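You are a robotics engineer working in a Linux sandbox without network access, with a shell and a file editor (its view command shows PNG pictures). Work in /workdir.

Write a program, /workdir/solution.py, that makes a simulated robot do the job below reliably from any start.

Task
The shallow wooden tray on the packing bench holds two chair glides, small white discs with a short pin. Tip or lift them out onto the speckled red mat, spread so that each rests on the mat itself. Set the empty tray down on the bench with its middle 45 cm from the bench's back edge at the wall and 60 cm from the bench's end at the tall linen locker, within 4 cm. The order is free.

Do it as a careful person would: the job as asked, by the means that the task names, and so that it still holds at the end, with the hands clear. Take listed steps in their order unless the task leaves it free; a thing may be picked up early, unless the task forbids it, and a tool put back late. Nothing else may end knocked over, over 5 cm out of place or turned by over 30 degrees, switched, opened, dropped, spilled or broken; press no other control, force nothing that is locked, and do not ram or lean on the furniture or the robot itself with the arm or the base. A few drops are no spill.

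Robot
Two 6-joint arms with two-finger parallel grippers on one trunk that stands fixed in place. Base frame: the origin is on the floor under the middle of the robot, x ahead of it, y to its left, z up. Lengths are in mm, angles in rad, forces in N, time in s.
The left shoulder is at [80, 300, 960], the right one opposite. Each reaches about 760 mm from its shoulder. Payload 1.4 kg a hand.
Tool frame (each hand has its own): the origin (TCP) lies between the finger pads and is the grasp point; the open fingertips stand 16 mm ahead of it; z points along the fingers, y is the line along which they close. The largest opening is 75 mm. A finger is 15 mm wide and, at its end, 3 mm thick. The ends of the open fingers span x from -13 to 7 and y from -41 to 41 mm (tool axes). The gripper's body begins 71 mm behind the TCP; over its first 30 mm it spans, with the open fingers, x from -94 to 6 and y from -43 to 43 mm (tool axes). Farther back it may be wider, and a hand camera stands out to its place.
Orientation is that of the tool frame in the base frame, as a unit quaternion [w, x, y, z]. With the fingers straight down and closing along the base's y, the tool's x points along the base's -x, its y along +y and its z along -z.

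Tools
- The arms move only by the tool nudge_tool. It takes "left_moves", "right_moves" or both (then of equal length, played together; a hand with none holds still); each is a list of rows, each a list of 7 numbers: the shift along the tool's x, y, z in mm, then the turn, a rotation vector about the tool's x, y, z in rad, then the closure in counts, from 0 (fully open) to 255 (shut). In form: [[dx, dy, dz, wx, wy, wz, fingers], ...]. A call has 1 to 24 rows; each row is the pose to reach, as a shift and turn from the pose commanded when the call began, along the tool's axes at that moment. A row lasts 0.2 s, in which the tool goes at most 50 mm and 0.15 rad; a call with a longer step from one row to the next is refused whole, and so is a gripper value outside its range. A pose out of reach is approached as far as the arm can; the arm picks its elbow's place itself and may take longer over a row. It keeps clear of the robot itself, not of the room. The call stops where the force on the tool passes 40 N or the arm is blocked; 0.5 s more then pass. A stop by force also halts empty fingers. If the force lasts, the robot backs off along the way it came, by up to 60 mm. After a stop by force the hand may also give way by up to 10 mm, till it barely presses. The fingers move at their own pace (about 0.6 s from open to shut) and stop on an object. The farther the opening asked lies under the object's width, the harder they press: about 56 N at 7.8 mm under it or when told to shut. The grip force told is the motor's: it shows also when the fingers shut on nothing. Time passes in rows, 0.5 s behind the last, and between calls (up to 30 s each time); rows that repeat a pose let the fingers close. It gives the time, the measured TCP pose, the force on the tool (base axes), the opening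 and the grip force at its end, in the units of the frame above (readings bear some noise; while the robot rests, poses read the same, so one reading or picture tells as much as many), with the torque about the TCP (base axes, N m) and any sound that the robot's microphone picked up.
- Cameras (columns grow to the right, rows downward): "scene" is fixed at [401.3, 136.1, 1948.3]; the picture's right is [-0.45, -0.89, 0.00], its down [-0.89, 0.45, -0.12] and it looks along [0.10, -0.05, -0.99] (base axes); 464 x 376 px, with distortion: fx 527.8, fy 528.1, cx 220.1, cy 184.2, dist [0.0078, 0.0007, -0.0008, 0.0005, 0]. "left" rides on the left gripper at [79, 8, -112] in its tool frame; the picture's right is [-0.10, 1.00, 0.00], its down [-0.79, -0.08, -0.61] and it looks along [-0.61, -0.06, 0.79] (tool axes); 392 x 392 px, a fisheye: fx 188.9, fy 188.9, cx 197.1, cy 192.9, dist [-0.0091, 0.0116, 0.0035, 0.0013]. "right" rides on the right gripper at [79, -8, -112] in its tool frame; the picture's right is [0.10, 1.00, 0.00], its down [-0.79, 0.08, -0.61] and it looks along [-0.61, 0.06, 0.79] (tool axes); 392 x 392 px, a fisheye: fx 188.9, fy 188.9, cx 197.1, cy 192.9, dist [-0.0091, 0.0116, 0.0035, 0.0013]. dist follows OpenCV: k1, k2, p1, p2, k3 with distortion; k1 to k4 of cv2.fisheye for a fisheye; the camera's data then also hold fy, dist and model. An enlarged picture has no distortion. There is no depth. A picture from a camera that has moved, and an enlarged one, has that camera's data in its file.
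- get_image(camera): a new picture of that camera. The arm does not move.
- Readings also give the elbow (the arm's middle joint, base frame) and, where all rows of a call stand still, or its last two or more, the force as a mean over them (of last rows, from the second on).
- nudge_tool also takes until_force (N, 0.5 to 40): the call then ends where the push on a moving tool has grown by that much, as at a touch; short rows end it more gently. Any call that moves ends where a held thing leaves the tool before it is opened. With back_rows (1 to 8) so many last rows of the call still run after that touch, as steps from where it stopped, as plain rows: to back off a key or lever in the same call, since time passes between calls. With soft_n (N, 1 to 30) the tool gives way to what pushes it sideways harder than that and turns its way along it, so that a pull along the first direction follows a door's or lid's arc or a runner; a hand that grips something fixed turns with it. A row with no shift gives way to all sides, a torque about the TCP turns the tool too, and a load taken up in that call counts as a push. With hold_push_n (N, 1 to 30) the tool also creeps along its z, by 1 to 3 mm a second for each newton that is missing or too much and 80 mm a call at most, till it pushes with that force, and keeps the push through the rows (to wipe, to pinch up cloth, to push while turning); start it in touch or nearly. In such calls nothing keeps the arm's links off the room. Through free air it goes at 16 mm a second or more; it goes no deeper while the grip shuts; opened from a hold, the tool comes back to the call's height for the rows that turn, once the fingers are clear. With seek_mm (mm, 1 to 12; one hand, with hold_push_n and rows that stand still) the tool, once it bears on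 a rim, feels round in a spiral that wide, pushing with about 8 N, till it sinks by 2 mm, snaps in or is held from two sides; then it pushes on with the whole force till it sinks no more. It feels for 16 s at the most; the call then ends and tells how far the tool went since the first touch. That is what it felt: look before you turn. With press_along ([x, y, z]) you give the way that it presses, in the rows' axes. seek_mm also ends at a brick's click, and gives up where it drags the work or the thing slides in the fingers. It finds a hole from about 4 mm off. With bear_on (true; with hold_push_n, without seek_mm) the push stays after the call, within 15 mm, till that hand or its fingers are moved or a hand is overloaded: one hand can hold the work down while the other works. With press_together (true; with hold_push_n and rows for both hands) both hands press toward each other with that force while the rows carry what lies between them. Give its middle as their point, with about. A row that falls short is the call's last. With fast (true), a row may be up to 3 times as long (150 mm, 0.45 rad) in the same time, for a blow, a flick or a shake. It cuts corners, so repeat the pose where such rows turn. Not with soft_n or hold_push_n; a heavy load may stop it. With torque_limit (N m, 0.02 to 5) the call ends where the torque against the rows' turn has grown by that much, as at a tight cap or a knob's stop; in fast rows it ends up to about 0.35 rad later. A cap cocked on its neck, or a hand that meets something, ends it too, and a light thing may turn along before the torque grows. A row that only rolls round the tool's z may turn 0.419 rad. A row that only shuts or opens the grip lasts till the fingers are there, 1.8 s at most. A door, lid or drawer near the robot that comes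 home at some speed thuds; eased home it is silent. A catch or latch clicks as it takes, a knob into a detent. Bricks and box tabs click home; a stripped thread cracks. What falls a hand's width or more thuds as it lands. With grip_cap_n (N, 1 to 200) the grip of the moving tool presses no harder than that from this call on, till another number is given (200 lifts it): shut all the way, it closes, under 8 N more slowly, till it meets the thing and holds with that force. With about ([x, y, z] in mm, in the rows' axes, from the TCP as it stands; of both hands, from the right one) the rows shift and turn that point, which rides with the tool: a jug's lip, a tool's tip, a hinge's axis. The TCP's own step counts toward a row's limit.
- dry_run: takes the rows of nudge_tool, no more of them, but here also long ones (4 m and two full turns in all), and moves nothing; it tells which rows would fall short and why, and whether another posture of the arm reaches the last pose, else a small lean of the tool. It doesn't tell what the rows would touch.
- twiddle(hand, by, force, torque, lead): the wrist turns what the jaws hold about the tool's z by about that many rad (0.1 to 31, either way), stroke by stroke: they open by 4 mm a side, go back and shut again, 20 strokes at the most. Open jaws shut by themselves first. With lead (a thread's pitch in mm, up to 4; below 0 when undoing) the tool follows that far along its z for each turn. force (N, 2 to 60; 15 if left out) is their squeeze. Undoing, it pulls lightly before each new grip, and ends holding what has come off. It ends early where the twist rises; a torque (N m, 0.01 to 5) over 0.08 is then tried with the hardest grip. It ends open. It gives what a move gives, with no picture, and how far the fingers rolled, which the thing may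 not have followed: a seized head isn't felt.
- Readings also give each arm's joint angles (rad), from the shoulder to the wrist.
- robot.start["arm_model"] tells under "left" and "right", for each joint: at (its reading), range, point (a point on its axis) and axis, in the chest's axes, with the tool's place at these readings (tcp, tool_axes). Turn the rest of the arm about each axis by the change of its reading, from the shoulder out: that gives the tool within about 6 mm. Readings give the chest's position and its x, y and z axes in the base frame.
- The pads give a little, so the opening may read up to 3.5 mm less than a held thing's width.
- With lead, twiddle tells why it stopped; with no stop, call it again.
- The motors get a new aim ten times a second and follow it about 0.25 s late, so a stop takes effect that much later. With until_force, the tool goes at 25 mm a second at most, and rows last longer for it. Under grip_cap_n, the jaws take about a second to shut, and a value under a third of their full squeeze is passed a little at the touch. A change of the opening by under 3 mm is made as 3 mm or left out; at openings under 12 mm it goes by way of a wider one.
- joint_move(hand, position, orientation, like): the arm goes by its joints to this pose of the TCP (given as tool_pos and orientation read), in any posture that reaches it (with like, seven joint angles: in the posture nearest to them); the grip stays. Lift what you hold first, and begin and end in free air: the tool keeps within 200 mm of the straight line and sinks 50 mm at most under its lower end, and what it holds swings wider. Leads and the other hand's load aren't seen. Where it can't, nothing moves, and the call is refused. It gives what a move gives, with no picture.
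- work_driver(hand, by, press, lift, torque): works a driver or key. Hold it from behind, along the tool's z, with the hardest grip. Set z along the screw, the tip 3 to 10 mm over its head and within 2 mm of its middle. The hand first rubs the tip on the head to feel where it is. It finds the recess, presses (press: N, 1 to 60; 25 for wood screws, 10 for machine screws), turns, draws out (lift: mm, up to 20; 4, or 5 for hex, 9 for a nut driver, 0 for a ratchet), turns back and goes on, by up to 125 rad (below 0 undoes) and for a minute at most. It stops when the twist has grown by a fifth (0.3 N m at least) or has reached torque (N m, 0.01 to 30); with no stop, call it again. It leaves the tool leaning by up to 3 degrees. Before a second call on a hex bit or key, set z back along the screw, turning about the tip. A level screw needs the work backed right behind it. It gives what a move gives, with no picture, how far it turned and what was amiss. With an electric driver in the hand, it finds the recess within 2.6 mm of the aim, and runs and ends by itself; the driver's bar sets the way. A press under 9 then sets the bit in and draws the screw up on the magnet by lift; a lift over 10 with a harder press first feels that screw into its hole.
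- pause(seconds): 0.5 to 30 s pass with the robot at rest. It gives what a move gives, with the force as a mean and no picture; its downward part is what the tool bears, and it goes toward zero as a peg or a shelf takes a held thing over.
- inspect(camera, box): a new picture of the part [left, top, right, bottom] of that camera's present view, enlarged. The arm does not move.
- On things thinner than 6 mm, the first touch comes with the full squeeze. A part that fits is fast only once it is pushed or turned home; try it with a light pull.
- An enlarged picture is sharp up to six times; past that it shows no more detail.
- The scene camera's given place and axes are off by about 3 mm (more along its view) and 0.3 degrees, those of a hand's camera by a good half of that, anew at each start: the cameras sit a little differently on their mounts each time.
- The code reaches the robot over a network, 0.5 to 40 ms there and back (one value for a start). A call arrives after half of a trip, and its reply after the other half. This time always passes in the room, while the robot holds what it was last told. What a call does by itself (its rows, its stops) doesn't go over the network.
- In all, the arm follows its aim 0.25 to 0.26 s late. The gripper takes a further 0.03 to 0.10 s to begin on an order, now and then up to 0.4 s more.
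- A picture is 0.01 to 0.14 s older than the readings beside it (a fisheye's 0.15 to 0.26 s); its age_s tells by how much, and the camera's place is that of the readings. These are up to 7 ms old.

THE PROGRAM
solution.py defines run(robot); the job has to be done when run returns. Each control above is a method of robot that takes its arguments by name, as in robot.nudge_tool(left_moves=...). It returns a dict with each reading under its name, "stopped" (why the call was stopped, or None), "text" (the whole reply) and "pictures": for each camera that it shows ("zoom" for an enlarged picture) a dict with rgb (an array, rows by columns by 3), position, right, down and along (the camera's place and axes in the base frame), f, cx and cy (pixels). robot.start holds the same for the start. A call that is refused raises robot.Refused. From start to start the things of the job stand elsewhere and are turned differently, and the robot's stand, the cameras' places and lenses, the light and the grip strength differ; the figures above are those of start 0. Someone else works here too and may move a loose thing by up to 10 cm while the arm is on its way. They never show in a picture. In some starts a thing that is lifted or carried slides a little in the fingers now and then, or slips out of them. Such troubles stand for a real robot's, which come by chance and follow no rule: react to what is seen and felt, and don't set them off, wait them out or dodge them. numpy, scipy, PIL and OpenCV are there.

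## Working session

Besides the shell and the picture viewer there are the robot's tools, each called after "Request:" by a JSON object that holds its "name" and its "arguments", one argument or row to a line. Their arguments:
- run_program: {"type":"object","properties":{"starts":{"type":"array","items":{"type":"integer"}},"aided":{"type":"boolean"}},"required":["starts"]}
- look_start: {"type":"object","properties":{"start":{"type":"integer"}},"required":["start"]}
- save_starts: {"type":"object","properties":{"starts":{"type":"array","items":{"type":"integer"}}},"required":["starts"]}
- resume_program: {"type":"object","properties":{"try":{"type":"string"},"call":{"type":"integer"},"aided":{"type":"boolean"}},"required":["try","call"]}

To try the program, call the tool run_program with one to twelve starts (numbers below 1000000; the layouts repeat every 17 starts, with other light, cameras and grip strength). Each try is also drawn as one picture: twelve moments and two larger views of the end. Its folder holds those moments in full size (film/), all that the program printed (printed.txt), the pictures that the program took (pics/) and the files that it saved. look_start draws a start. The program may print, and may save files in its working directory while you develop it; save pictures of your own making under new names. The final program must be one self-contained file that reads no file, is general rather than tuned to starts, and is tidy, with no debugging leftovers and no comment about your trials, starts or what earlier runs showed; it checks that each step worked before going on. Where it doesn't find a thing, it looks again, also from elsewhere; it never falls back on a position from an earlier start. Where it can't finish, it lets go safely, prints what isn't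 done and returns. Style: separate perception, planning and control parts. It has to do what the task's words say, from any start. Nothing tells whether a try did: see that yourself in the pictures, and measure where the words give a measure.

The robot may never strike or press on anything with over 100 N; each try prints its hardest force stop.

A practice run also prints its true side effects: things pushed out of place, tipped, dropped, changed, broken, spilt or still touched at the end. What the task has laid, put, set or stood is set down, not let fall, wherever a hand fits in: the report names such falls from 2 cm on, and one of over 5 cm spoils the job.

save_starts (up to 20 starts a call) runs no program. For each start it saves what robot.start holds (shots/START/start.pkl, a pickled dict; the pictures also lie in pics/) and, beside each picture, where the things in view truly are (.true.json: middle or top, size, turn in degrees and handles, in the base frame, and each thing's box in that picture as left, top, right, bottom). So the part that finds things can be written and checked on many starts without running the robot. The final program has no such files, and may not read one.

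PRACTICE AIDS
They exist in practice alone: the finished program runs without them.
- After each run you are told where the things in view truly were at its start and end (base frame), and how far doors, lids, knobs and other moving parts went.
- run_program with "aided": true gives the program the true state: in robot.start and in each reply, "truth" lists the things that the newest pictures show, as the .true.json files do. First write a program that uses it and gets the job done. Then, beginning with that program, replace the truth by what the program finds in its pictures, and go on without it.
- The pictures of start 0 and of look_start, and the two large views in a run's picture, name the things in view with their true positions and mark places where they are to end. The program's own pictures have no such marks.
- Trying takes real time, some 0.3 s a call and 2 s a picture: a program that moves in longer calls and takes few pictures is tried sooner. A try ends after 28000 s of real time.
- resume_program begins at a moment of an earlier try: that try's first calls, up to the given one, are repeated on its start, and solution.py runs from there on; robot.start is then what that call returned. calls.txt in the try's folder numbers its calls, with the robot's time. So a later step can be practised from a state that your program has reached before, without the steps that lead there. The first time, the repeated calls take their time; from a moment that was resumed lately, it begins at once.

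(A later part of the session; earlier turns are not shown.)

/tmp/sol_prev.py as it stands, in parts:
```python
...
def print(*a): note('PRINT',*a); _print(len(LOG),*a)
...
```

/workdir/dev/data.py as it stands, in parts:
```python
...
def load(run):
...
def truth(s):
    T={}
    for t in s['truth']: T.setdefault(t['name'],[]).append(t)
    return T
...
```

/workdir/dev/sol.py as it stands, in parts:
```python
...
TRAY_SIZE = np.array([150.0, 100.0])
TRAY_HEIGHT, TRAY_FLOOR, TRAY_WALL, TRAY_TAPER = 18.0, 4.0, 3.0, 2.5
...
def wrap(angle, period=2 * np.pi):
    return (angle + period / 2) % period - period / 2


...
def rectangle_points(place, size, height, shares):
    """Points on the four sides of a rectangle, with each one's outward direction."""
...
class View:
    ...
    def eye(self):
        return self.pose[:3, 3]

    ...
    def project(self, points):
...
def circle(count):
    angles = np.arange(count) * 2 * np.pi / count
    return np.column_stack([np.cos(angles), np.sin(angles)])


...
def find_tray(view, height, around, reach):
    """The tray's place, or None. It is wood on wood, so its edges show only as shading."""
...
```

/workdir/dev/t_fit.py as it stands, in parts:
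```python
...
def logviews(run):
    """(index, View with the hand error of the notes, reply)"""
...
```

Request:
{"name": "run_program", "arguments": {
  "starts": [43,45,46,47,48,49],
  "aided": true
}}

```text
start 43: the program ran to its end; ended at 116 s after 86 calls; force stops 0; side effects: none; picture: runs/022_start43/film.png
truly, at the start (base frame, mm): chair glide middle [600.0, 188.0, 871.0], turned 90.0 degrees; scouring pad middle [562.0, -7.0, 865.0], turned -18.0 degrees; chair glide middle [600.0, 128.0, 871.0], turned 90.0 degrees; capsule dish middle [600.0, 158.0, 869.0], turned 90.0 degrees; packing bench top [570.0, 150.0, 860.0], turned -90.0 degrees; rechargeable battery middle [513.0, -202.0, 871.0], turned -90.0 degrees; rechargeable battery middle [532.0, -202.0, 871.0], turned -90.0 degrees; battery tray middle [540.0, -202.0, 867.0], turned -90.0 degrees; rechargeable battery middle [551.0, -202.0, 871.0], turned -90.0 degrees; rechargeable battery middle [570.0, -202.0, 871.0], turned -90.0 degrees; battery test key middle [635.0, -197.0, 880.0], slid to -0.0 (shut 0.0, open 2.0); battery tester middle [653.0, -162.0, 874.0], turned -90.0 degrees; tablet drawer middle [655.0, 370.0, 727.0], slid to 0.0 (shut 0.0, open 330.0); refill beaker middle [560.0, 600.0, 900.0], turned -90.0 degrees; bag sealer middle [722.0, 420.0, 902.0], turned -90.0 degrees; soap drawer middle [655.0, -90.0, 727.0], slid to -0.0 (shut 0.0, open 330.0)
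truly, at the end (base frame, mm): chair glide middle [555.0, -20.0, 876.0], turned 68.0 degrees; scouring pad middle [562.0, -7.0, 864.0], turned -18.0 degrees; chair glide middle [525.0, 20.0, 876.0], turned 76.0 degrees; capsule dish middle [550.0, 256.0, 869.0], turned 90.0 degrees; packing bench top [570.0, 150.0, 860.0], turned -90.0 degrees; rechargeable battery middle [513.0, -202.0, 871.0], turned -90.0 degrees; rechargeable battery middle [532.0, -202.0, 871.0], turned -90.0 degrees; battery tray middle [540.0, -202.0, 867.0], turned -90.0 degrees; rechargeable battery middle [551.0, -202.0, 871.0], turned -90.0 degrees; rechargeable battery middle [570.0, -202.0, 871.0], turned -90.0 degrees; battery test key middle [635.0, -197.0, 880.0], slid to -0.0 (shut 0.0, open 2.0); refill beaker middle [560.0, 600.0, 900.0], turned -90.0 degrees; battery tester middle [653.0, -162.0, 874.0], turned -90.0 degrees; linen locker door middle [568.0, -660.0, 955.0], turned to 0.0 degrees (shut 0.0, open 88.0)
truly, parts that move: battery test key slides from 0 (shut) to 2 (open) mm: -0 at the start, -0 to -0 on the way, -0 at the end; tablet drawer slides from 0 (shut) to 330 (open) mm: 0 at the start, 0 to 0 on the way, 0 at the end; soap drawer slides from 0 (shut) to 330 (open) mm: -0 at the start, -0 to -0 on the way, -0 at the end; linen locker door turns from 0 (shut) to 88 (open) degrees: 0 at the start, 0 to 0 on the way, 0 at the end; charge key slides from 0 (shut) to 2 (open) mm: -0 at the start, -0 to -0 on the way, -0 at the end; seal time dial turns from 0 (shut) to 200 (open) degrees: 0 at the start, 0 to 0 on the way, 0 at the end; sealer arm turns from -32 (shut) to 0 (open) degrees: -32 at the start, -32 to -32 on the way, -32 at the end
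87 Done.

start 45: the program ran to its end; ended at 108 s after 82 calls; force stops 0; side effects: none; picture: runs/022_start45/film.png
truly, at the start (base frame, mm): chair glide middle [600.0, 153.0, 871.0], turned 90.0 degrees; scouring pad middle [616.0, -45.0, 865.0], turned -29.0 degrees; chair glide middle [600.0, 93.0, 871.0], turned 90.0 degrees; capsule dish middle [600.0, 123.0, 869.0], turned 90.0 degrees; packing bench top [570.0, 100.0, 860.0], turned -90.0 degrees; rechargeable battery middle [513.0, -237.0, 871.0], turned -90.0 degrees; rechargeable battery middle [532.0, -237.0, 871.0], turned -90.0 degrees; battery tray middle [540.0, -237.0, 867.0], turned -90.0 degrees; rechargeable battery middle [551.0, -237.0, 871.0], turned -90.0 degrees; rechargeable battery middle [570.0, -237.0, 871.0], turned -90.0 degrees; battery test key middle [635.0, -232.0, 880.0], slid to -0.0 (shut 0.0, open 2.0); battery tester middle [653.0, -197.0, 874.0], turned -90.0 degrees; tester contact spring middle [672.0, -173.0, 884.0], slid to -0.0 (shut 0.0, open 4.0); soap drawer middle [655.0, -140.0, 727.0], slid to -0.0 (shut 0.0, open 330.0); linen locker door middle [568.0, -710.0, 955.0], turned to 0.0 degrees (shut 0.0, open 88.0)
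truly, at the end (base frame, mm): chair glide middle [628.0, -44.0, 876.0], turned 75.0 degrees; scouring pad middle [616.0, -45.0, 864.0], turned -29.0 degrees; chair glide middle [580.0, -20.0, 876.0], turned 80.0 degrees; capsule dish middle [542.0, 221.0, 869.0], turned 90.0 degrees; packing bench top [570.0, 100.0, 860.0], turned -90.0 degrees; rechargeable battery middle [513.0, -237.0, 871.0], turned -90.0 degrees; rechargeable battery middle [532.0, -237.0, 871.0], turned -90.0 degrees; battery tray middle [540.0, -237.0, 867.0], turned -90.0 degrees; rechargeable battery middle [551.0, -237.0, 871.0], turned -90.0 degrees; rechargeable battery middle [570.0, -237.0, 871.0], turned -90.0 degrees; refill beaker middle [560.0, 550.0, 900.0], turned -90.0 degrees; battery test key middle [635.0, -232.0, 880.0], slid to -0.0 (shut 0.0, open 2.0); battery tester middle [653.0, -197.0, 874.0], turned -90.0 degrees; tester contact spring middle [672.0, -173.0, 884.0], slid to -0.0 (shut 0.0, open 4.0)
truly, parts that move: battery test key slides from 0 (shut) to 2 (open) mm: -0 at the start, -0 to -0 on the way, -0 at the end; tester contact spring slides from 0 (shut) to 4 (open) mm: -0 at the start, -0 to -0 on the way, -0 at the end; soap drawer slides from 0 (shut) to 330 (open) mm: -0 at the start, -0 to -0 on the way, -0 at the end; linen locker door turns from 0 (shut) to 88 (open) degrees: 0 at the start, 0 to 0 on the way, 0 at the end; seal time dial turns from 0 (shut) to 200 (open) degrees: 0 at the start, 0 to 0 on the way, 0 at the end; tablet drawer slides from 0 (shut) to 330 (open) mm: 0 at the start, 0 to 0 on the way, 0 at the end; sealer arm turns from -32 (shut) to 0 (open) degrees: -32 at the start, -32 to -32 on the way, -32 at the end
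83 Done.

start 46: the program ran to its end; ended at 111 s after 82 calls; force stops 0; side effects: none; picture: runs/022_start46/film.png
truly, at the start (base frame, mm): chair glide middle [650.0, 206.0, 871.0], turned 90.0 degrees; scouring pad middle [661.0, 21.0, 865.0], turned -178.0 degrees; chair glide middle [650.0, 146.0, 871.0], turned 90.0 degrees; capsule dish middle [650.0, 176.0, 869.0], turned 90.0 degrees; packing bench top [620.0, 150.0, 860.0], turned -90.0 degrees; rechargeable battery middle [563.0, -184.0, 871.0], turned -90.0 degrees; rechargeable battery middle [582.0, -184.0, 871.0], turned -90.0 degrees; battery tray middle [590.0, -184.0, 867.0], turned -90.0 degrees; rechargeable battery middle [601.0, -184.0, 871.0], turned -90.0 degrees; rechargeable battery middle [620.0, -184.0, 871.0], turned -90.0 degrees; battery test key middle [685.0, -179.0, 880.0], slid to -0.0 (shut 0.0, open 2.0); battery tester middle [703.0, -144.0, 874.0], turned -90.0 degrees; tester contact spring middle [722.0, -120.0, 884.0], slid to -0.0 (shut 0.0, open 4.0); soap drawer middle [705.0, -90.0, 727.0], slid to -0.0 (shut 0.0, open 330.0); linen locker door middle [618.0, -660.0, 955.0], turned to 0.0 degrees (shut 0.0, open 88.0)
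truly, at the end (base frame, mm): chair glide middle [664.0, 25.0, 876.0], turned 74.0 degrees; scouring pad middle [661.0, 21.0, 864.0], turned -178.0 degrees; chair glide middle [617.0, 33.0, 876.0], turned 78.0 degrees; capsule dish middle [595.0, 261.0, 869.0], turned 91.0 degrees; packing bench top [620.0, 150.0, 860.0], turned -90.0 degrees; rechargeable battery middle [563.0, -184.0, 871.0], turned -90.0 degrees; rechargeable battery middle [582.0, -184.0, 871.0], turned -90.0 degrees; battery tray middle [590.0, -184.0, 867.0], turned -90.0 degrees; rechargeable battery middle [601.0, -184.0, 871.0], turned -90.0 degrees; rechargeable battery middle [620.0, -184.0, 871.0], turned -90.0 degrees; refill beaker middle [610.0, 600.0, 900.0], turned -90.0 degrees
truly, parts that move: battery test key slides from 0 (shut) to 2 (open) mm: -0 at the start, -0 to -0 on the way, -0 at the end; tester contact spring slides from 0 (shut) to 4 (open) mm: -0 at the start, -0 to -0 on the way, -0 at the end; soap drawer slides from 0 (shut) to 330 (open) mm: -0 at the start, -0 to -0 on the way, -0 at the end; linen locker door turns from 0 (shut) to 88 (open) degrees: 0 at the start, 0 to 0 on the way, 0 at the end; seal time dial turns from 0 (shut) to 200 (open) degrees: 0 at the start, 0 to 0 on the way, 0 at the end; tablet drawer slides from 0 (shut) to 330 (open) mm: 0 at the start, 0 to 0 on the way, 0 at the end; sealer arm turns from -32 (shut) to 0 (open) degrees: -32 at the start, -32 to -32 on the way, -32 at the end
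83 Done.

start 47: the program ran to its end; ended at 108 s after 81 calls; force stops 0; side effects: none; picture: runs/022_start47/film.png
truly, at the start (base frame, mm): chair glide middle [600.0, 185.0, 871.0], turned 90.0 degrees; scouring pad middle [595.0, -28.0, 865.0], turned 5.0 degrees; chair glide middle [600.0, 125.0, 871.0], turned 90.0 degrees; capsule dish middle [600.0, 155.0, 869.0], turned 90.0 degrees; packing bench top [570.0, 150.0, 860.0], turned -90.0 degrees; rechargeable battery middle [513.0, -205.0, 871.0], turned -90.0 degrees; rechargeable battery middle [532.0, -205.0, 871.0], turned -90.0 degrees; battery tray middle [540.0, -205.0, 867.0], turned -90.0 degrees; rechargeable battery middle [551.0, -205.0, 871.0], turned -90.0 degrees; rechargeable battery middle [570.0, -205.0, 871.0], turned -90.0 degrees; battery test key middle [635.0, -200.0, 880.0], slid to -0.0 (shut 0.0, open 2.0); battery tester middle [653.0, -165.0, 874.0], turned -90.0 degrees; soap drawer middle [655.0, -90.0, 727.0], slid to -0.0 (shut 0.0, open 330.0); refill beaker middle [560.0, 600.0, 900.0], turned -90.0 degrees; linen locker door middle [568.0, -660.0, 955.0], turned to 0.0 degrees (shut 0.0, open 88.0); charge key middle [828.0, -202.0, 880.0], slid to -0.0 (shut 0.0, open 2.0)
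truly, at the end (base frame, mm): chair glide middle [597.0, -15.0, 876.0], turned 72.0 degrees; scouring pad middle [595.0, -28.0, 864.0], turned 5.0 degrees; chair glide middle [552.0, -20.0, 876.0], turned 74.0 degrees; capsule dish middle [540.0, 265.0, 869.0], turned 90.0 degrees; packing bench top [570.0, 150.0, 860.0], turned -90.0 degrees; rechargeable battery middle [513.0, -205.0, 871.0], turned -90.0 degrees; rechargeable battery middle [532.0, -205.0, 871.0], turned -90.0 degrees; battery tray middle [540.0, -205.0, 867.0], turned -90.0 degrees; rechargeable battery middle [551.0, -205.0, 871.0], turned -90.0 degrees; rechargeable battery middle [570.0, -205.0, 871.0], turned -90.0 degrees; battery test key middle [635.0, -200.0, 880.0], slid to -0.0 (shut 0.0, open 2.0); refill beaker middle [560.0, 600.0, 900.0], turned -90.0 degrees; battery tester middle [653.0, -165.0, 874.0], turned -90.0 degrees; linen locker door middle [568.0, -660.0, 955.0], turned to 0.0 degrees (shut 0.0, open 88.0)
truly, parts that move: battery test key slides from 0 (shut) to 2 (open) mm: -0 at the start, -0 to -0 on the way, -0 at the end; soap drawer slides from 0 (shut) to 330 (open) mm: -0 at the start, -0 to -0 on the way, -0 at the end; linen locker door turns from 0 (shut) to 88 (open) degrees: 0 at the start, 0 to 0 on the way, 0 at the end; charge key slides from 0 (shut) to 2 (open) mm: -0 at the start, -0 to -0 on the way, -0 at the end; tester contact spring slides from 0 (shut) to 4 (open) mm: -0 at the start, -0 to -0 on the way, -0 at the end; seal time dial turns from 0 (shut) to 200 (open) degrees: 0 at the start, 0 to 0 on the way, 0 at the end; tablet drawer slides from 0 (shut) to 330 (open) mm: 0 at the start, 0 to 0 on the way, 0 at the end; sealer arm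 turns from -32 (shut) to 0 (open) degrees: -32 at the start, -32 to -32 on the way, -32 at the end
82 Done.

start 48: the program ran to its end; ended at 112 s after 81 calls; force stops 0; side effects: none; picture: runs/022_start48/film.png
truly, at the start (base frame, mm): chair glide middle [600.0, 247.0, 871.0], turned 90.0 degrees; scouring pad middle [572.0, 39.0, 865.0], turned -22.0 degrees; chair glide middle [600.0, 187.0, 871.0], turned 90.0 degrees; capsule dish middle [600.0, 217.0, 869.0], turned 90.0 degrees; packing bench top [570.0, 200.0, 860.0], turned -90.0 degrees; rechargeable battery middle [513.0, -143.0, 871.0], turned -90.0 degrees; rechargeable battery middle [532.0, -143.0, 871.0], turned -90.0 degrees; battery tray middle [540.0, -143.0, 867.0], turned -90.0 degrees; rechargeable battery middle [551.0, -143.0, 871.0], turned -90.0 degrees; rechargeable battery middle [570.0, -143.0, 871.0], turned -90.0 degrees; battery test key middle [635.0, -138.0, 880.0], slid to -0.0 (shut 0.0, open 2.0); battery tester middle [653.0, -103.0, 874.0], turned -90.0 degrees; linen locker door middle [568.0, -610.0, 955.0], turned to 0.0 degrees (shut 0.0, open 88.0); soap drawer middle [655.0, -40.0, 727.0], slid to -0.0 (shut 0.0, open 330.0)
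truly, at the end (base frame, mm): chair glide middle [571.0, 25.0, 876.0], turned 67.0 degrees; scouring pad middle [572.0, 39.0, 864.0], turned -22.0 degrees; chair glide middle [540.0, 63.0, 876.0], turned 76.0 degrees; capsule dish middle [542.0, 325.0, 869.0], turned 91.0 degrees; packing bench top [570.0, 200.0, 860.0], turned -90.0 degrees; rechargeable battery middle [513.0, -143.0, 871.0], turned -90.0 degrees; rechargeable battery middle [532.0, -143.0, 871.0], turned -90.0 degrees; battery tray middle [540.0, -143.0, 867.0], turned -90.0 degrees; rechargeable battery middle [551.0, -143.0, 871.0], turned -90.0 degrees; rechargeable battery middle [570.0, -143.0, 871.0], turned -90.0 degrees; linen locker door middle [568.0, -610.0, 955.0], turned to 0.0 degrees (shut 0.0, open 88.0); battery test key middle [635.0, -138.0, 880.0], slid to -0.0 (shut 0.0, open 2.0); refill beaker middle [560.0, 650.0, 900.0], turned -90.0 degrees
truly, parts that move: battery test key slides from 0 (shut) to 2 (open) mm: -0 at the start, -0 to -0 on the way, -0 at the end; linen locker door turns from 0 (shut) to 88 (open) degrees: 0 at the start, 0 to 0 on the way, 0 at the end; soap drawer slides from 0 (shut) to 330 (open) mm: -0 at the start, -0 to -0 on the way, -0 at the end; charge key slides from 0 (shut) to 2 (open) mm: -0 at the start, -0 to -0 on the way, -0 at the end; seal time dial turns from 0 (shut) to 200 (open) degrees: 0 at the start, 0 to 0 on the way, 0 at the end; tablet drawer slides from 0 (shut) to 330 (open) mm: 0 at the start, 0 to 0 on the way, 0 at the end; sealer arm turns from -32 (shut) to 0 (open) degrees: -32 at the start, -32 to -32 on the way, -32 at the end
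82 Done.

start 49: the program ran to its end; ended at 167 s after 118 calls; force stops 0; side effects: none; picture: runs/022_start49/film.png
truly, at the start (base frame, mm): chair glide middle [600.0, 247.0, 871.0], turned 90.0 degrees; scouring pad middle [595.0, 40.0, 865.0], turned 176.0 degrees; chair glide middle [600.0, 187.0, 871.0], turned 90.0 degrees; capsule dish middle [600.0, 217.0, 869.0], turned 90.0 degrees; packing bench top [570.0, 200.0, 860.0], turned -90.0 degrees; rechargeable battery middle [513.0, -143.0, 871.0], turned -90.0 degrees; rechargeable battery middle [532.0, -143.0, 871.0], turned -90.0 degrees; battery tray middle [540.0, -143.0, 867.0], turned -90.0 degrees; rechargeable battery middle [551.0, -143.0, 871.0], turned -90.0 degrees; rechargeable battery middle [570.0, -143.0, 871.0], turned -90.0 degrees; battery test key middle [635.0, -138.0, 880.0], slid to -0.0 (shut 0.0, open 2.0); battery tester middle [653.0, -103.0, 874.0], turned -90.0 degrees; linen locker door middle [568.0, -610.0, 955.0], turned to 0.0 degrees (shut 0.0, open 88.0); soap drawer middle [655.0, -40.0, 727.0], slid to -0.0 (shut 0.0, open 330.0)
truly, at the end (base frame, mm): chair glide middle [599.0, 53.0, 876.0], turned 72.0 degrees; scouring pad middle [595.0, 40.0, 864.0], turned 176.0 degrees; chair glide middle [552.0, 55.0, 876.0], turned 74.0 degrees; capsule dish middle [556.0, 325.0, 869.0], turned 90.0 degrees; packing bench top [570.0, 200.0, 860.0], turned -90.0 degrees; rechargeable battery middle [513.0, -143.0, 871.0], turned -90.0 degrees; rechargeable battery middle [532.0, -143.0, 871.0], turned -90.0 degrees; battery tray middle [540.0, -143.0, 867.0], turned -90.0 degrees; rechargeable battery middle [551.0, -143.0, 871.0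], turned -90.0 degrees; rechargeable battery middle [570.0, -143.0, 871.0], turned -90.0 degrees; linen locker door middle [568.0, -610.0, 955.0], turned to 0.0 degrees (shut 0.0, open 88.0); battery test key middle [635.0, -138.0, 880.0], slid to -0.0 (shut 0.0, open 2.0); refill beaker middle [560.0, 650.0, 900.0], turned -90.0 degrees
truly, parts that move: battery test key slides from 0 (shut) to 2 (open) mm: -0 at the start, -0 to -0 on the way, -0 at the end; linen locker door turns from 0 (shut) to 88 (open) degrees: 0 at the start, 0 to 0 on the way, 0 at the end; soap drawer slides from 0 (shut) to 330 (open) mm: -0 at the start, -0 to -0 on the way, -0 at the end; charge key slides from 0 (shut) to 2 (open) mm: -0 at the start, -0 to -0 on the way, -0 at the end; seal time dial turns from 0 (shut) to 200 (open) degrees: 0 at the start, 0 to 0 on the way, 0 at the end; tablet drawer slides from 0 (shut) to 330 (open) mm: 0 at the start, 0 to 0 on the way, 0 at the end; sealer arm turns from -32 (shut) to 0 (open) degrees: -32 at the start, -32 to -32 on the way, -32 at the end
71 Trouble: the left arm was stopped: stopped in row 5 (left hand): the held thing left the tool; the commanded pose is now the measured one
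119 Done.
```

```bash
cd /workdir/dev && python result.py 022 && cat notes.py && python notes.py 022_start49 58 95 | cut -c1-220; cat ../runs/022_start43/notes.txt | grep -E "survey|PLAN tray|look" | cut -c1-250; cat ../runs/022_start46/notes.txt | grep -E "survey|PLAN tray" | cut -c1-250
```

```text
022_start43 L9 left 40,left 40,Tl35 | tray [  0. -24.] yaw 90 gl 35/876 31/876 | touch -0.9 0.3 -0.4 0.2 | w 6.7 6.7 2.6 | shift 8.4 | calls 87
022_start45 L11 left 40,left 50,Tl35 | tray [-8. -9.] yaw 90 gl 43/876 31/876 | touch 1.7 2.4 1.0 -1.3 | w 7.0 7.0 2.4 | shift 1.8 | calls 83
022_start46 L12 left 40,left 50,Tl35 | tray [ -5. -19.] yaw 91 gl 46/876 31/876 | touch 2.3 0.1 2.4 0.7 | w 7.0 7.0 2.5 | shift 7.6 | calls 83
022_start47 L13 left 40,left 44,Tl35 | tray [-10. -15.] yaw 90 gl 37/876 33/876 | touch 0.6 0.8 3.0 0.5 | w 6.2 6.7 2.5 | shift 8.7 | calls 82
022_start48 L14 left 40,left 40,Tl35 | tray [-8. -5.] yaw 91 gl 37/876 36/876 | touch 1.5 0.5 2.8 0.5 | w 6.9 6.9 2.4 | shift 4.5 | calls 82
022_start49 L15 left 40,left 40,Tl35,Tl35,Tl35 | tray [ 6. -5.] yaw 90 gl 37/876 31/876 | touch 0.9 0.8 0.8 0.1 0.5 -0.3 0.4 0.9 | w 6.9 6.9 2.5 2.5 2.5 | shift 6.4 4.6 19.5 | calls 119
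      71: STOP clock: 91.8
      71: PRINT Trouble: the left arm was stopped: stopped in row 5 (left hand): the held thing left the tool; the commanded pose is now the measured one
import pickle,sys,re,numpy as np
run=sys.argv[1]; lo,hi=map(int,sys.argv[2:4])
L=pickle.load(open(f'/workdir/runs/{run}/log.pkl','rb'))
N={}
for l in open(f'/workdir/runs/{run}/notes.txt'):
    if re.match(r'\d+:',l): N.setdefault(int(l.split(':')[0]),[]).append(l.rstrip())
old=None
for i,(n,k,r) in enumerate(L):
    if not lo<=i+1<=hi: continue
    for l in N.get(i+1,[]): print(re.sub(r' +',' ',re.sub(r'lead \[.*?\]','',l).replace('err(h,s,z)','e'))[:190])
    T=sorted((t['name'][:3],*map(round,t['centre']),round(t['yaw']),round(t.get('tilt',0))) for t in r.get('truth',[]) if t['name'] in('chair glide','capsule dish','scouring pad'))
    if T and T!=old: print('     T',i+1,*[t for t in T if not old or t not in old]); old=T
58: move l [597.3 56.1 908.1] e [-0.4 0.3 -2. ] w 15.0 J3 1.07
     T 58 ('cap', 600, 217, 869, 90, 0) ('cha', 552, 55, 876, 74, 0) ('cha', 599, 53, 876, 72, 0) ('sco', 595, 40, 864, 176, 0)
59: move l [551.5 77.2 973.1] e [1.8 1.3 1.8] w 15.0 J3 1.20
62: look left True mat [590.4 42.4 -3.4] tray [593.3 219.5 -89. ] gl [547. 57.9 872.1] [592.8 57.2 872.1] [ 645.6 -153.6 863.1] E [-0.2 0.7 2.5 5.2 6.5 -5.7]
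63: PLAN tray left [-73.5 -0. 9. ] 35 [593.3 219.5 -1.6] [541.6 219.2 -1.6] [540.8 332.3 -1.6]
64: move l [567.1 293.4 952.1] e [-0.3 0.2 -2.4] w 35.9 J3 1.31
65: move l [592.1 293. 907.1] e [-0. 1. 1.3] w 35.9 J3 1.28
66: shift 6.4
67: move l [590.6 293. 869.1] e [0.7 1.1 3.1] T w 35.9 J3 1.39
67: touch above 0.1
     T 68 ('cap', 603, 214, 869, 90, 0)
69: opening 0.0 -> 2.5 grip 25.5
70: move l [593.8 293.6 888.4] e [-1.9 0.4 -2. ] w 2.5 J3 1.36
     T 70 ('cap', 600, 214, 882, 90, 1)
71: STOP clock: 91.8
71: PRINT Trouble: the left arm was stopped: stopped in row 5 (left hand): the held thing left the tool; the commanded pose is now the measured one
     T 71 ('cap', 590, 215, 869, 92, 0)
73: opening 36.0 -> 36.0 grip 0.0
74: move l [550.2 294.3 908.1] e [ 2.2 -1.3 4.4] w 36.0 J3 1.58
75: move l [502.4 293.6 973.1] e [ 1. -1.4 1.4] w 36.0 J3 1.64
78: look left True mat [590.5 42.7 -3.4] tray [583.6 218.3 -87. ] gl [674.1 -60.9 863.1] [594.7 56.7 872.1] [545.9 58.6 872.1] E [-0.2 0.6 2.5 5.2 6.1 -6.3]
79: PLAN tray left [-73.5 -0. 9. ] 35 [583.6 218.3 -1.5] [541.6 218. -1.6] [540.8 332.3 -1.6]
80: move l [554.7 292.1 952.1] e [-0.5 0.3 -0.1] w 36.0 J3 1.39
81: move l [579.7 291.7 907.1] e [-1.1 -0.1 -0.1] w 36.0 J3 1.37
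82: shift 4.6
83: move l [578.2 291.7 869.1] e [ 1.1 -0.5 3.5] T w 36.0 J3 1.47
83: touch above 0.5
     T 83 ('cap', 591, 215, 869, 92, 0)
     T 84 ('cap', 592, 211, 869, 92, 0)
85: opening 0.0 -> 2.5 grip 25.6
86: move l [580.9 291.1 888.6] e [-0.5 -0.7 -3.4] w 2.5 J3 1.42
     T 86 ('cap', 591, 212, 880, 92, 1)
87: move l [542.2 290.9 888.6] e [-1.5 0.9 0.2] w 2.5 J3 1.66
     T 87 ('cap', 548, 212, 884, 90, 1)
88: move l [541.4 405.2 888.6] e [-1. 0.2 -2.7] w 2.5 J3 1.59
     T 88 ('cap', 549, 324, 882, 90, 0)
89: move l [539.9 404.8 869.6] e [0.3 1.1 2.9] T w 2.5 J3 1.63
     T 89 ('cap', 548, 325, 869, 90, 0)
90: move l [538.5 404.5 866.6] e [ 3.1 -0.6 5.7] T w 2.5 J3 1.64
90: touch above -0.3
     T 90 ('cap', 550, 325, 869, 90, 0)
     T 91 ('cap', 551, 314, 869, 90, 0)
92: opening 36.0 -> 35.5 grip 0.0
93: move l [539.1 404.5 908.1] e [ 1.5 -1.2 5.2] w 35.5 J3 1.59
94: move l [491.9 393.1 973.1] e [-0.1 0.2 0.8] w 35.5 J3 1.67
18: survey goal [555.9 280.9 865.5] {'front': array([478. ,  -0. ,  31.6]), 'back': array([1005.1]), 'end': array([-317.6])}
21:  look left True mat [566.7  -5.7 -18.8] tray [602. 159. -90.] gl [603.8 128.7 869.5] [605.3 188.3 869.5] [ 654.  -219.9  865.5] E [-0.6  1.   1.5 -5.9  8.9  1.1]
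24:  look left True mat [567.3  -4.6 -19.2] tray [602. 159. -90.] gl [603.8 187.6 869.5] [603.7 128.8 869.5] E [-0.3  1.2  1.5 -6.7  5.9  4.6]
34:  look left True mat [565.7 -10.8 -18.7] tray [602. 159. -90.] gl [599.1 179.3 869.5] [568.3  -5.3 874.5] E [-0.8  1.3  1.3 -5.7  5.6  5.5]
43:  look left True mat [566.8  -5.2 -19. ] tray [601.5 160.  -90. ] gl [605.2 189.  869.5] [529.   22.3 874.5] E [-0.4  1.   1.6 -5.4  8.6  1. ]
46:  look left True mat [567.2  -2.7 -19.2] tray [601.5 160.  -90. ] gl [603.3 189.6 869.5] [528.5  24.5 874.5] [ 664.4 -248.9  865.5] E [-0.3  1.1  1.4 -6.8  6.3  4.4]
56:  look left True mat [567.5 -11.3 -18.6] tray [601.5 160.  -90. ] gl [528.3  16.2 874.5] E [-1.   1.5  1.4 -6.7  6.5  5.7]
64:  look left True mat [566.7  -5.3 -19. ] tray [601.5 159.  -90. ] gl [528.6  21.5 874.5] [559.4 -17.4 874.5] E [-0.4  0.9  1.6 -5.   8.4  1.7]
65: PLAN tray left [-73.5  -0.    9. ] 35 [601.5 159.   -1.6] [546.6 159.1  -1.6] [546.9 268.9  -1.6]
85:  look left True mat [566.9  -5.9 -18.8] tray [551.5 257.5 -88. ] gl [558.8 -19.3 874.5] [528.3  21.8 874.5] [ 654.  -219.1  865.5] E [-0.6  1.   1.5 -5.8  8.8  0.6]
16: survey goal [594.8 268.8 861.4] {'front': array([520.5,  -0. ,  31.9]), 'back': array([1043.5]), 'end': array([-328.3])}
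63: PLAN tray left [-73.5  -0.    9. ] 35 [644.5 169.   -1.6] [585.4 169.3  -1.6] [585.8 259.8  -1.6]
```

```bash
cd /workdir/dev && python notes.py 022_start49 95 120 | cut -c1-220; grep survey ../runs/022_start49/notes.txt
```

```text
     T 95 ('cap', 551, 314, 869, 90, 0) ('cha', 552, 55, 876, 74, 0) ('cha', 599, 53, 876, 72, 0) ('sco', 595, 40, 864, 176, 0)
97: look left True mat [590.5 42.8 -3.5] tray [540.4 304. -88. ] gl [674.1 -61.1 863.1] [545.7 58.1 872.1] [594.4 56.3 872.1] E [-0.2 0.6 2.6 5.4 6.5 -6.3]
98: PLAN tray left [-73.5 -0. 9. ] 35 [540.4 304. -1.5] [541. 304. -1.6] [540.8 332.3 -1.6]
99: move l [513.2 373.4 952.1] e [ 0.5 -0.9 -0.7] w 35.5 J3 1.57
100: move l [537.8 377.4 907.1] e [-1.8 1. -2.5] w 35.5 J3 1.58
101: shift 19.5
102: move l [536.4 377.2 869.1] e [ 2.6 -0.1 3.4] T w 35.5 J3 1.67
102: touch above 0.4
     T 102 ('cap', 552, 314, 869, 90, 0)
     T 103 ('cap', 555, 299, 869, 92, 0)
104: opening 0.0 -> 2.5 grip 25.3
105: move l [541.3 377.7 888.6] e [-2.5 0.8 -4.8] w 2.5 J3 1.63
     T 105 ('cap', 552, 299, 878, 92, 2)
106: move l [541.3 377.7 888.6] e [0.8 0.1 1.2] w 2.5 J3 1.64
     T 106 ('cap', 556, 299, 885, 92, 1)
107: move l [543.9 377.6 888.6] e [-1.4 1.3 -0.9] w 2.5 J3 1.62
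     T 107 ('cap', 555, 298, 883, 90, 1)
108: move l [543.7 406. 888.6] e [-0.9 -0.8 -1.1] w 2.5 J3 1.59
     T 108 ('cap', 555, 324, 883, 90, 0)
109: move l [542.3 405.6 869.6] e [1.6 0.3 3. ] T w 2.5 J3 1.63
     T 109 ('cap', 556, 325, 869, 90, 0)
110: move l [540.8 405.3 866.6] e [3.1 0.6 6.9] T w 2.5 J3 1.65
110: touch above 0.9
     T 110 ('cap', 556, 325, 870, 90, 1)
     T 111 ('cap', 556, 325, 869, 90, 0)
112: opening 36.0 -> 35.5 grip 0.2
113: move l [538.8 405.5 908.1] e [1.3 1.4 1.4] w 35.5 J3 1.60
114: move l [491. 396.3 973.1] e [2. 0.3 2.4] w 35.5 J3 1.65
117: look left True mat [590.3 42.7 -3.4] tray [544.9 315. -89. ] gl [673.5 -64.2 863.1] [546.4 58. 872.1] [592.6 57.3 872.1] E [-0.3 0.6 2.6 5.5 6.1 -6. ]
119: PRINT Done.
16: survey goal [540.8 332.3 863.1] {'front': array([468.9,   0. ,  31.3]), 'back': array([993.2]), 'end': array([-271.6])}
```

View /workdir/runs/022_start49/film.png

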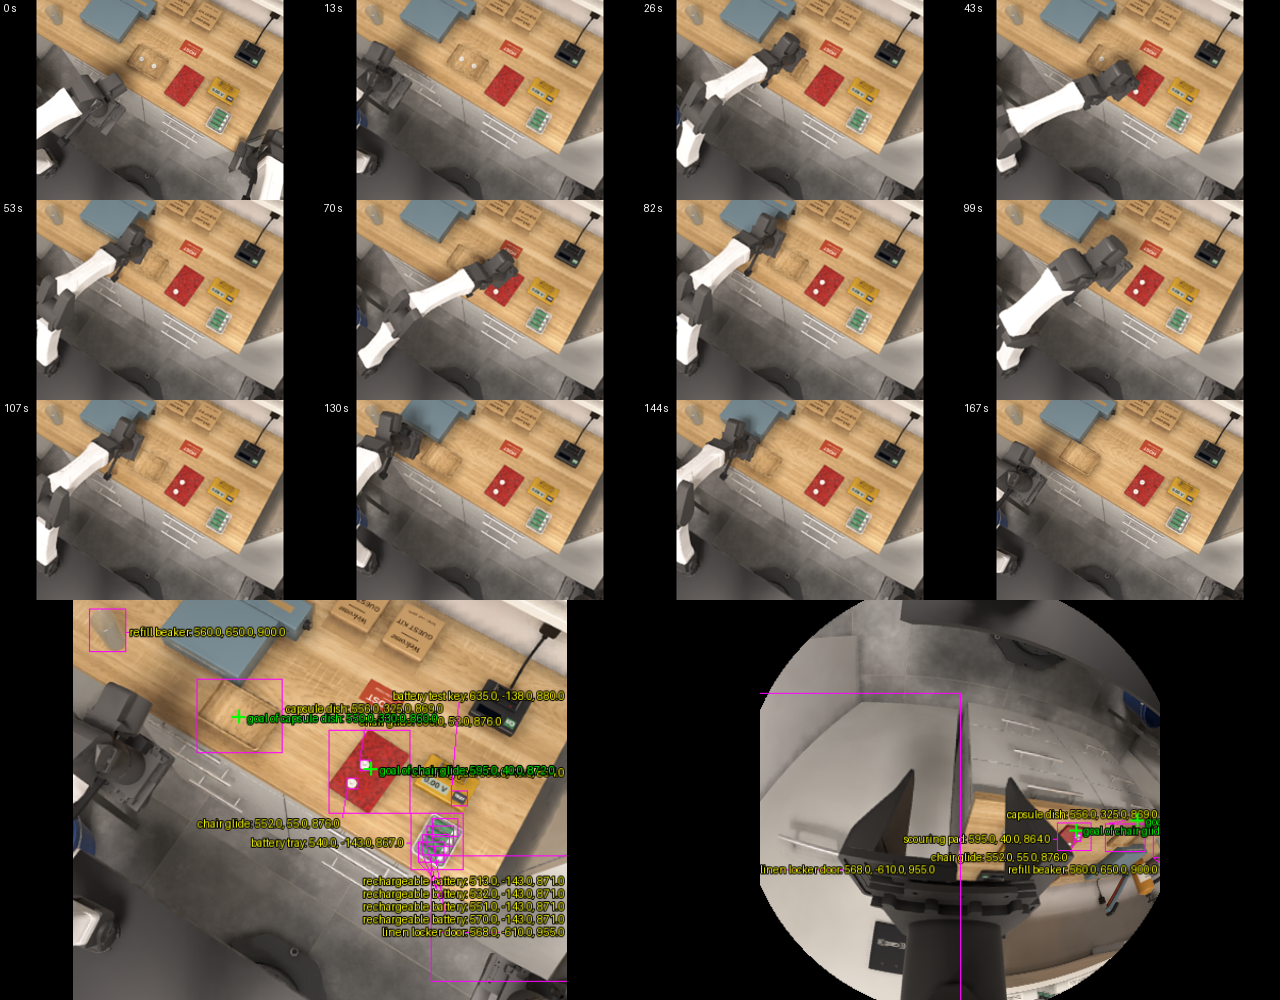

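```bash
cd /workdir/dev && cat t_fit.py | head -50; cat pics.py; ls
```

```text
from data import *
import re
def logviews(run):
    """(index, View with the hand error of the notes, reply)"""
    L=pickle.load(open(f'/workdir/runs/{run}/log.pkl','rb')); s=L[0][2]
    gains={c:white_balance(p) for c,p in s['pictures'].items()}
    mount={h:np.linalg.inv(tool_pose(s,h))@camera_pose(s['pictures'][h]) for h in HANDS}
    N={}
    for l in open(f'/workdir/runs/{run}/notes.txt'):
        if re.match(r'\d+:',l): N.setdefault(int(l.split(':')[0]),[]).append(l)
    E={h:np.zeros(6) for h in HANDS}
    for i,(n,k,r) in enumerate(L):
        for l in N.get(i+1,[]):
            if ' look ' in l: E[l.split()[2]]=np.array(l.split("E [")[1].strip(' ]\n').split(),float)/([57.3]*3+[1]*3)
        if i:
          for c,p in r.get('pictures',{}).items():
            cam=k['camera']; v=View(cam,p,gains[cam],mount.get(cam)); v.rgb=p['rgb']; v.correct(E); v.zoom=c=='zoom'
            yield i+1,v,r,N.get(i+1,[])
def show(v,g,foot):
    im=draw(v,np.vstack(g.parts()))
    for q in pale_outlines(v,foot+5*UP): cv2.circle(im,tuple(np.round(q*2+.5).astype(int).tolist()),2,(0,0,255),-1)
    return cv2.resize(im[130:650,130:650],(300,300),interpolation=cv2.INTER_AREA)
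if __name__=='__main__':
  ims=[]
  for run,idx in (('010_start4',(33,45)),('010_start16',(27,30,42,54,101,116,129,156)),('010_start10',range(200))):
    for i,v,r,N in logviews(run):
        if v.zoom and i in idx:
            foot=np.array(N[0].split('[')[1].split(']')[0].split(),float); t0=time.time()
            g=identify_glide(v,foot)
            T=[t['centre'] for t in r.get('truth',[]) if t['name']=='chair glide']
            print(run,i,foot,g.foot,g.tilt*57,g.seen,round(time.time()-t0,1),N[0].split('->')[1].strip()[:40],T); ims.append(show(v,g,foot))
  sheet(ims,6)
import pickle,cv2,numpy as np,sys
# usage: pics.py run:i,j,k run:...   (indices as in notes = log index + 1)
ims=[]
for a in sys.argv[1:]:
    run,idx=a.split(':'); L=pickle.load(open(f'/workdir/runs/{run}/log.pkl','rb'))
    for part in idx.split(','):
        lo,hi=(map(int,part.split('-')) if '-' in part else (int(part),)*2)
        for i in range(lo,hi+1):
            for c,p in L[i-1][2].get('pictures',{}).items():
                c=np.zeros((392,392,3),np.uint8); im=p['rgb'][:392,:392,::-1]; c[:im.shape[0],:im.shape[1]]=im
                cv2.putText(c,f'{run[-7:]} {i}',(5,385),0,0.6,(0,255,0),1); ims.append(c)
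while len(ims)%4: ims.append(ims[0]*0)
cv2.imwrite('/workdir/view/a.png',np.vstack([np.hstack(ims[i:i+4]) for i in range(0,len(ims),4)]))
build.sh
calib_study.py
cam.py
data.py
ed.py
head.py
kin.py
montage.py
notes.py
pics.py
result.py
sol.py
t_anchor.py
t_bias.py
t_cast.py
t_conv.py
t_conv2.py
t_detect.py
t_fit.py
t_hover.py
t_mat.py
t_peek.py
t_resurvey.py
t_room.py
t_scene.py
t_showsurvey.py
t_survey.py
t_things.py
t_tray.py
x_peek.py
x_window.py
```

```bash
cd /workdir/dev && cat data.py && cat > t_traylog.py <<'EOF'
from t_fit import *
ims=[]
for a in sys.argv[1:]:
    run,idx=a.split(':'); idx=[int(x) for x in idx.split(',')]
    for i,v,r,N in logviews(run):
        if i in idx:
            l=[l for l in N if ' look ' in l]
            if l: t=np.array(l[0].split('tray [')[1].split(']')[0].split(),float)/[1,1,57.3]
            H=float([l for l in open(f'/workdir/runs/{run}/notes.txt') if 'survey' in l][0].split('[')[1].split(']')[0].split()[2])
            t=find_tray(v,H,t,120)
            c=v.project(np.array([t[0],t[1],H])).round().astype(int)
            im=cv2.resize(v.rgb[...,::-1],None,fx=4,fy=4,interpolation=cv2.INTER_CUBIC)
            raw=im.copy()
            for q in v.project(rectangle_points(t,TRAY_SIZE,H+TRAY_HEIGHT,np.linspace(-1,1,9))[0]): cv2.circle(im,tuple(np.round(q*4+1.5).astype(int).tolist()),2,(0,0,255),-1)
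            for m in (raw,im):
                m=cv2.copyMakeBorder(m,300,300,300,300,0); ims.append(m[c[1]*4+50:c[1]*4+550,c[0]*4+50:c[0]*4+550])
            print(i,t*[1,1,57.3])
cv2.imwrite('/workdir/view/a.png',np.vstack([np.hstack(ims[0::2]),np.hstack(ims[1::2])]))
EOF
python t_traylog.py 022_start49:78,97,101
```

```text
import pickle,json,time,glob,sys
from sol import *
np.set_printoptions(precision=1,suppress=True,linewidth=200)
def tool_pose(r,h):
    w,x,y,z=r[h+'_orientation']
    return make_pose(Rotation.from_quat([x,y,z,w]).as_matrix(),r[h+'_tool_pos'])
def load(run):
    L=pickle.load(open(f'/workdir/runs/{run}/log.pkl','rb'))
    s=L[0][2]
    gains={c:white_balance(p) for c,p in s['pictures'].items()}
    mount={h:np.linalg.inv(tool_pose(s,h))@camera_pose(s['pictures'][h]) for h in HANDS}
    views=[]
    for n,k,r in L[1:]:
        for c,p in r.get('pictures',{}).items():
            cam=k['camera']
            v=View(cam,p,gains[cam],mount.get(cam)); v.rgb=p['rgb']; v.truth=r.get('truth'); v.last=r.get('last')
            views.append(v)
    v0=View('scene',s['pictures']['scene'],gains['scene']); v0.rgb=s['pictures']['scene']['rgb']
    return s,v0,views
def truth(s):
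    T={}
    for t in s['truth']: T.setdefault(t['name'],[]).append(t)
    return T
def draw(v,pts,im=None,col=(0,255,0),k=2):
    if im is None: im=cv2.resize(np.ascontiguousarray(v.rgb[:,:,::-1]),None,fx=k,fy=k,interpolation=cv2.INTER_CUBIC)
    for p in v.project(pts):
        if np.abs(p).max()<2000: cv2.circle(im,tuple(np.round((p+.5)*k*16-8).astype(int).tolist()),16,col,-1,cv2.LINE_AA,4)
    return im
def sheet(ims,n=3,name='a'):
    H=max(i.shape[0] for i in ims); W=max(i.shape[1] for i in ims)
    o=[]
    for i in ims:
        c=np.zeros((H,W,3),np.uint8); c[:i.shape[0],:i.shape[1]]=i; o.append(c)
    while len(o)%n: o.append(o[0]*0)
    cv2.imwrite(f'/workdir/view/{name}.png',np.vstack([np.hstack(o[i:i+n]) for i in range(0,len(o),n)]))
78 [584.1 218.2 -87. ]
97 [541.4 305.  -89. ]
101 [537.9 322.  -90. ]
```

View /workdir/view/a.png

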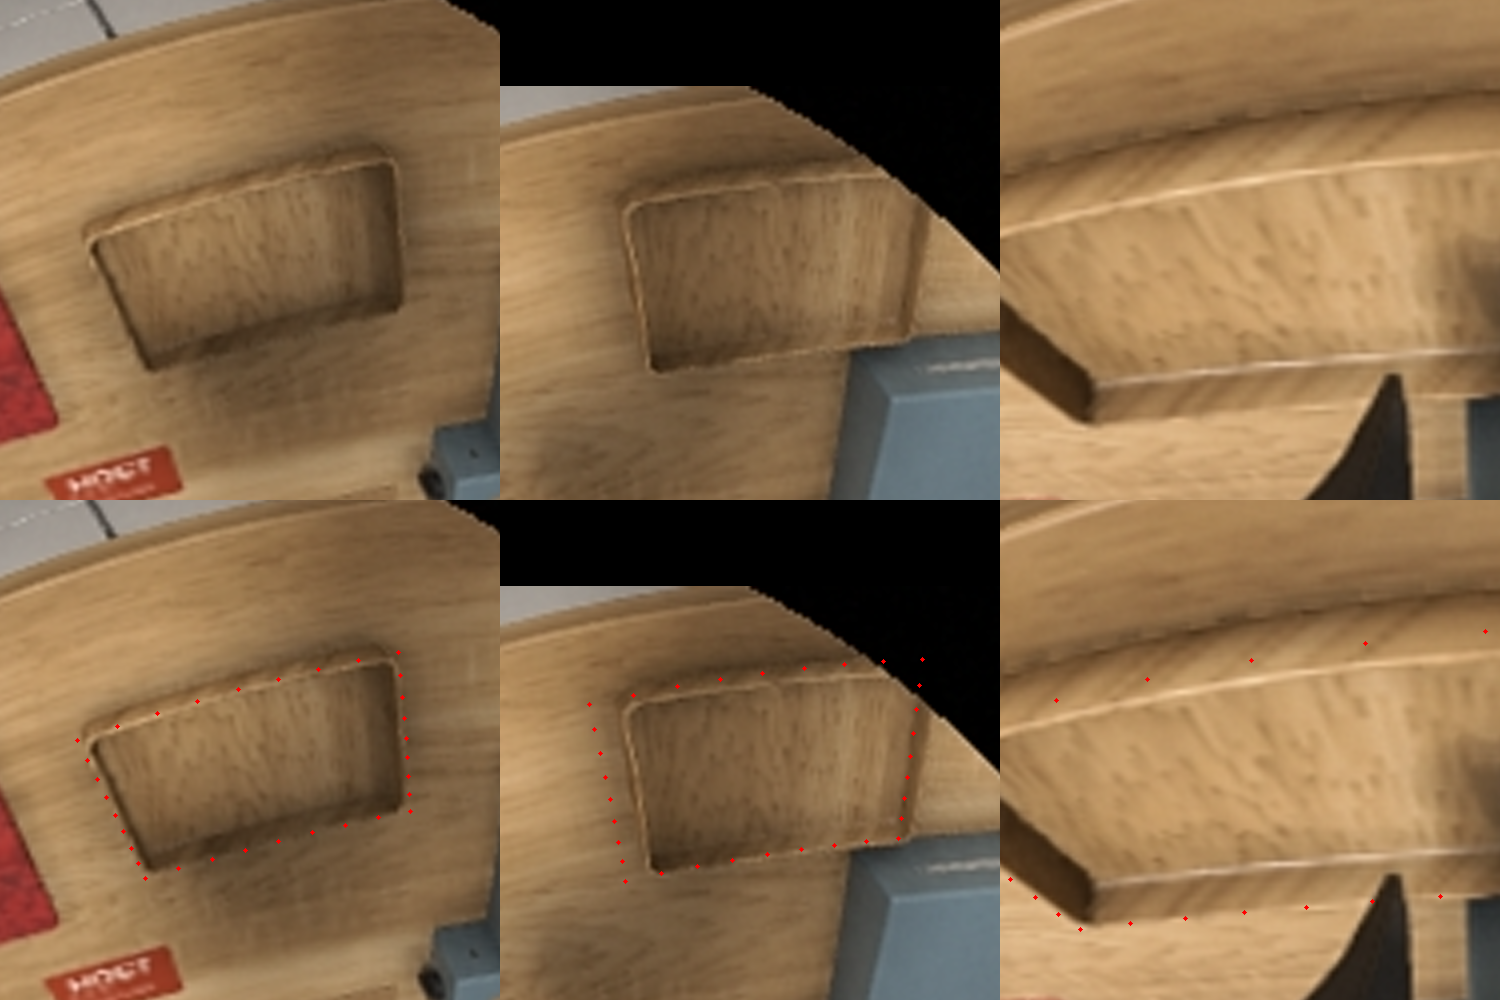

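```bash
cd /workdir/dev && cat > t_trayset.py <<'EOF'
from t_fit import *
# collect overviews with truth
S=[]
for d in sorted(glob.glob('/workdir/runs/0*')):
    run=d.split('/')[-1]
    if int(run[:3])<10 or 13<=int(run[:3])<=21: continue
    try: H=float([l for l in open(d+'/notes.txt') if 'survey' in l][0].split('[')[1].split(']')[0].split()[2])
    except Exception as e: print(run,e); continue
    for i,v,r,N in logviews(run):
        l=[l for l in N if ' look ' in l]
        if v.zoom or v.camera=='scene' or not l or v.eye[2]<1050: continue
        T=truth(r)
        if 'capsule dish' not in T or 'scouring pad' not in T: continue
        mat=np.array(l[0].split('mat [')[1].split(']')[0].split(),float)
        t=T['capsule dish'][0]; off=mat[:2]-T['scouring pad'][0]['centre'][:2]
        S.append((run,i,v,H,np.array([*(np.array(t['centre'][:2])+off),np.radians(t['yaw'])])))
pickle.dump(S,open('/tmp/trayset.pkl','wb')); print(len(S))
EOF
python t_trayset.py; cat > t_trayeval.py <<'EOF'
from t_fit import *
from multiprocessing import Pool
import importlib
S=pickle.load(open('/tmp/trayset.pkl','rb'))
f=find_tray
if len(sys.argv)>1: f=importlib.import_module(sys.argv[1]).find_tray
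def one(k):
    run,i,v,H,t=S[k]
    p=f(v,H,(t[0]+13,t[1]-21),60.0)
    if p is None: return np.array([99,99,99.])
    return np.array([*(p-t)[:2],np.degrees(wrap(p[2]-t[2],np.pi))])
E=np.array(Pool(2).map(one,range(len(S))))
print('mean',E.mean(0),'std',E.std(0))
for s,e in zip(S,E):
    if np.abs(e[:2]).max()>6 or abs(e[2])>3: print(s[0],s[1],s[2].camera,s[4][:2],e)
EOF
nproc; time python t_trayeval.py
```

```text
113
2
mean [-3.2  2.  -0.2] std [1.7 3.4 0.8]
010_start10 109 left [586.3 269.7] [-4.5  6.5  1. ]
010_start5 96 left [550.5 228.3] [-3.   6.5  1. ]
011_start1 58 left [566.6 118.8] [-3.5  8.5  0. ]
011_start1 79 left [566.3 118.5] [-3.   9.5  1. ]
012_start18 43 left [576.5 123. ] [-3.5  9.5  0. ]
012_start18 65 left [576.8 123.3] [-4.5  6.5  0. ]
012_start37 121 left [540.9 117.3] [-1.5  9.   0. ]
012_start41 120 left [536.4 326.9] [-6.  -8.5  2. ]
012_start42 127 left [550.6 215.2] [-7.  4.  2.]
022_start45 40 left [597.2 123.5] [-3.6  6.5 -1. ]
022_start45 61 left [597.3 122.8] [-3.5 10.5  0. ]
022_start48 80 left [546.2 328.3] [ -5.5 -11.    0. ]
022_start49 97 left [546.5 316.8] [ -6. -12.   1.]
022_start49 117 left [551.3 327.7] [ -6.  -12.5   1. ]
real	0m20.242s
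user	0m34.072s
sys	0m3.789s
```

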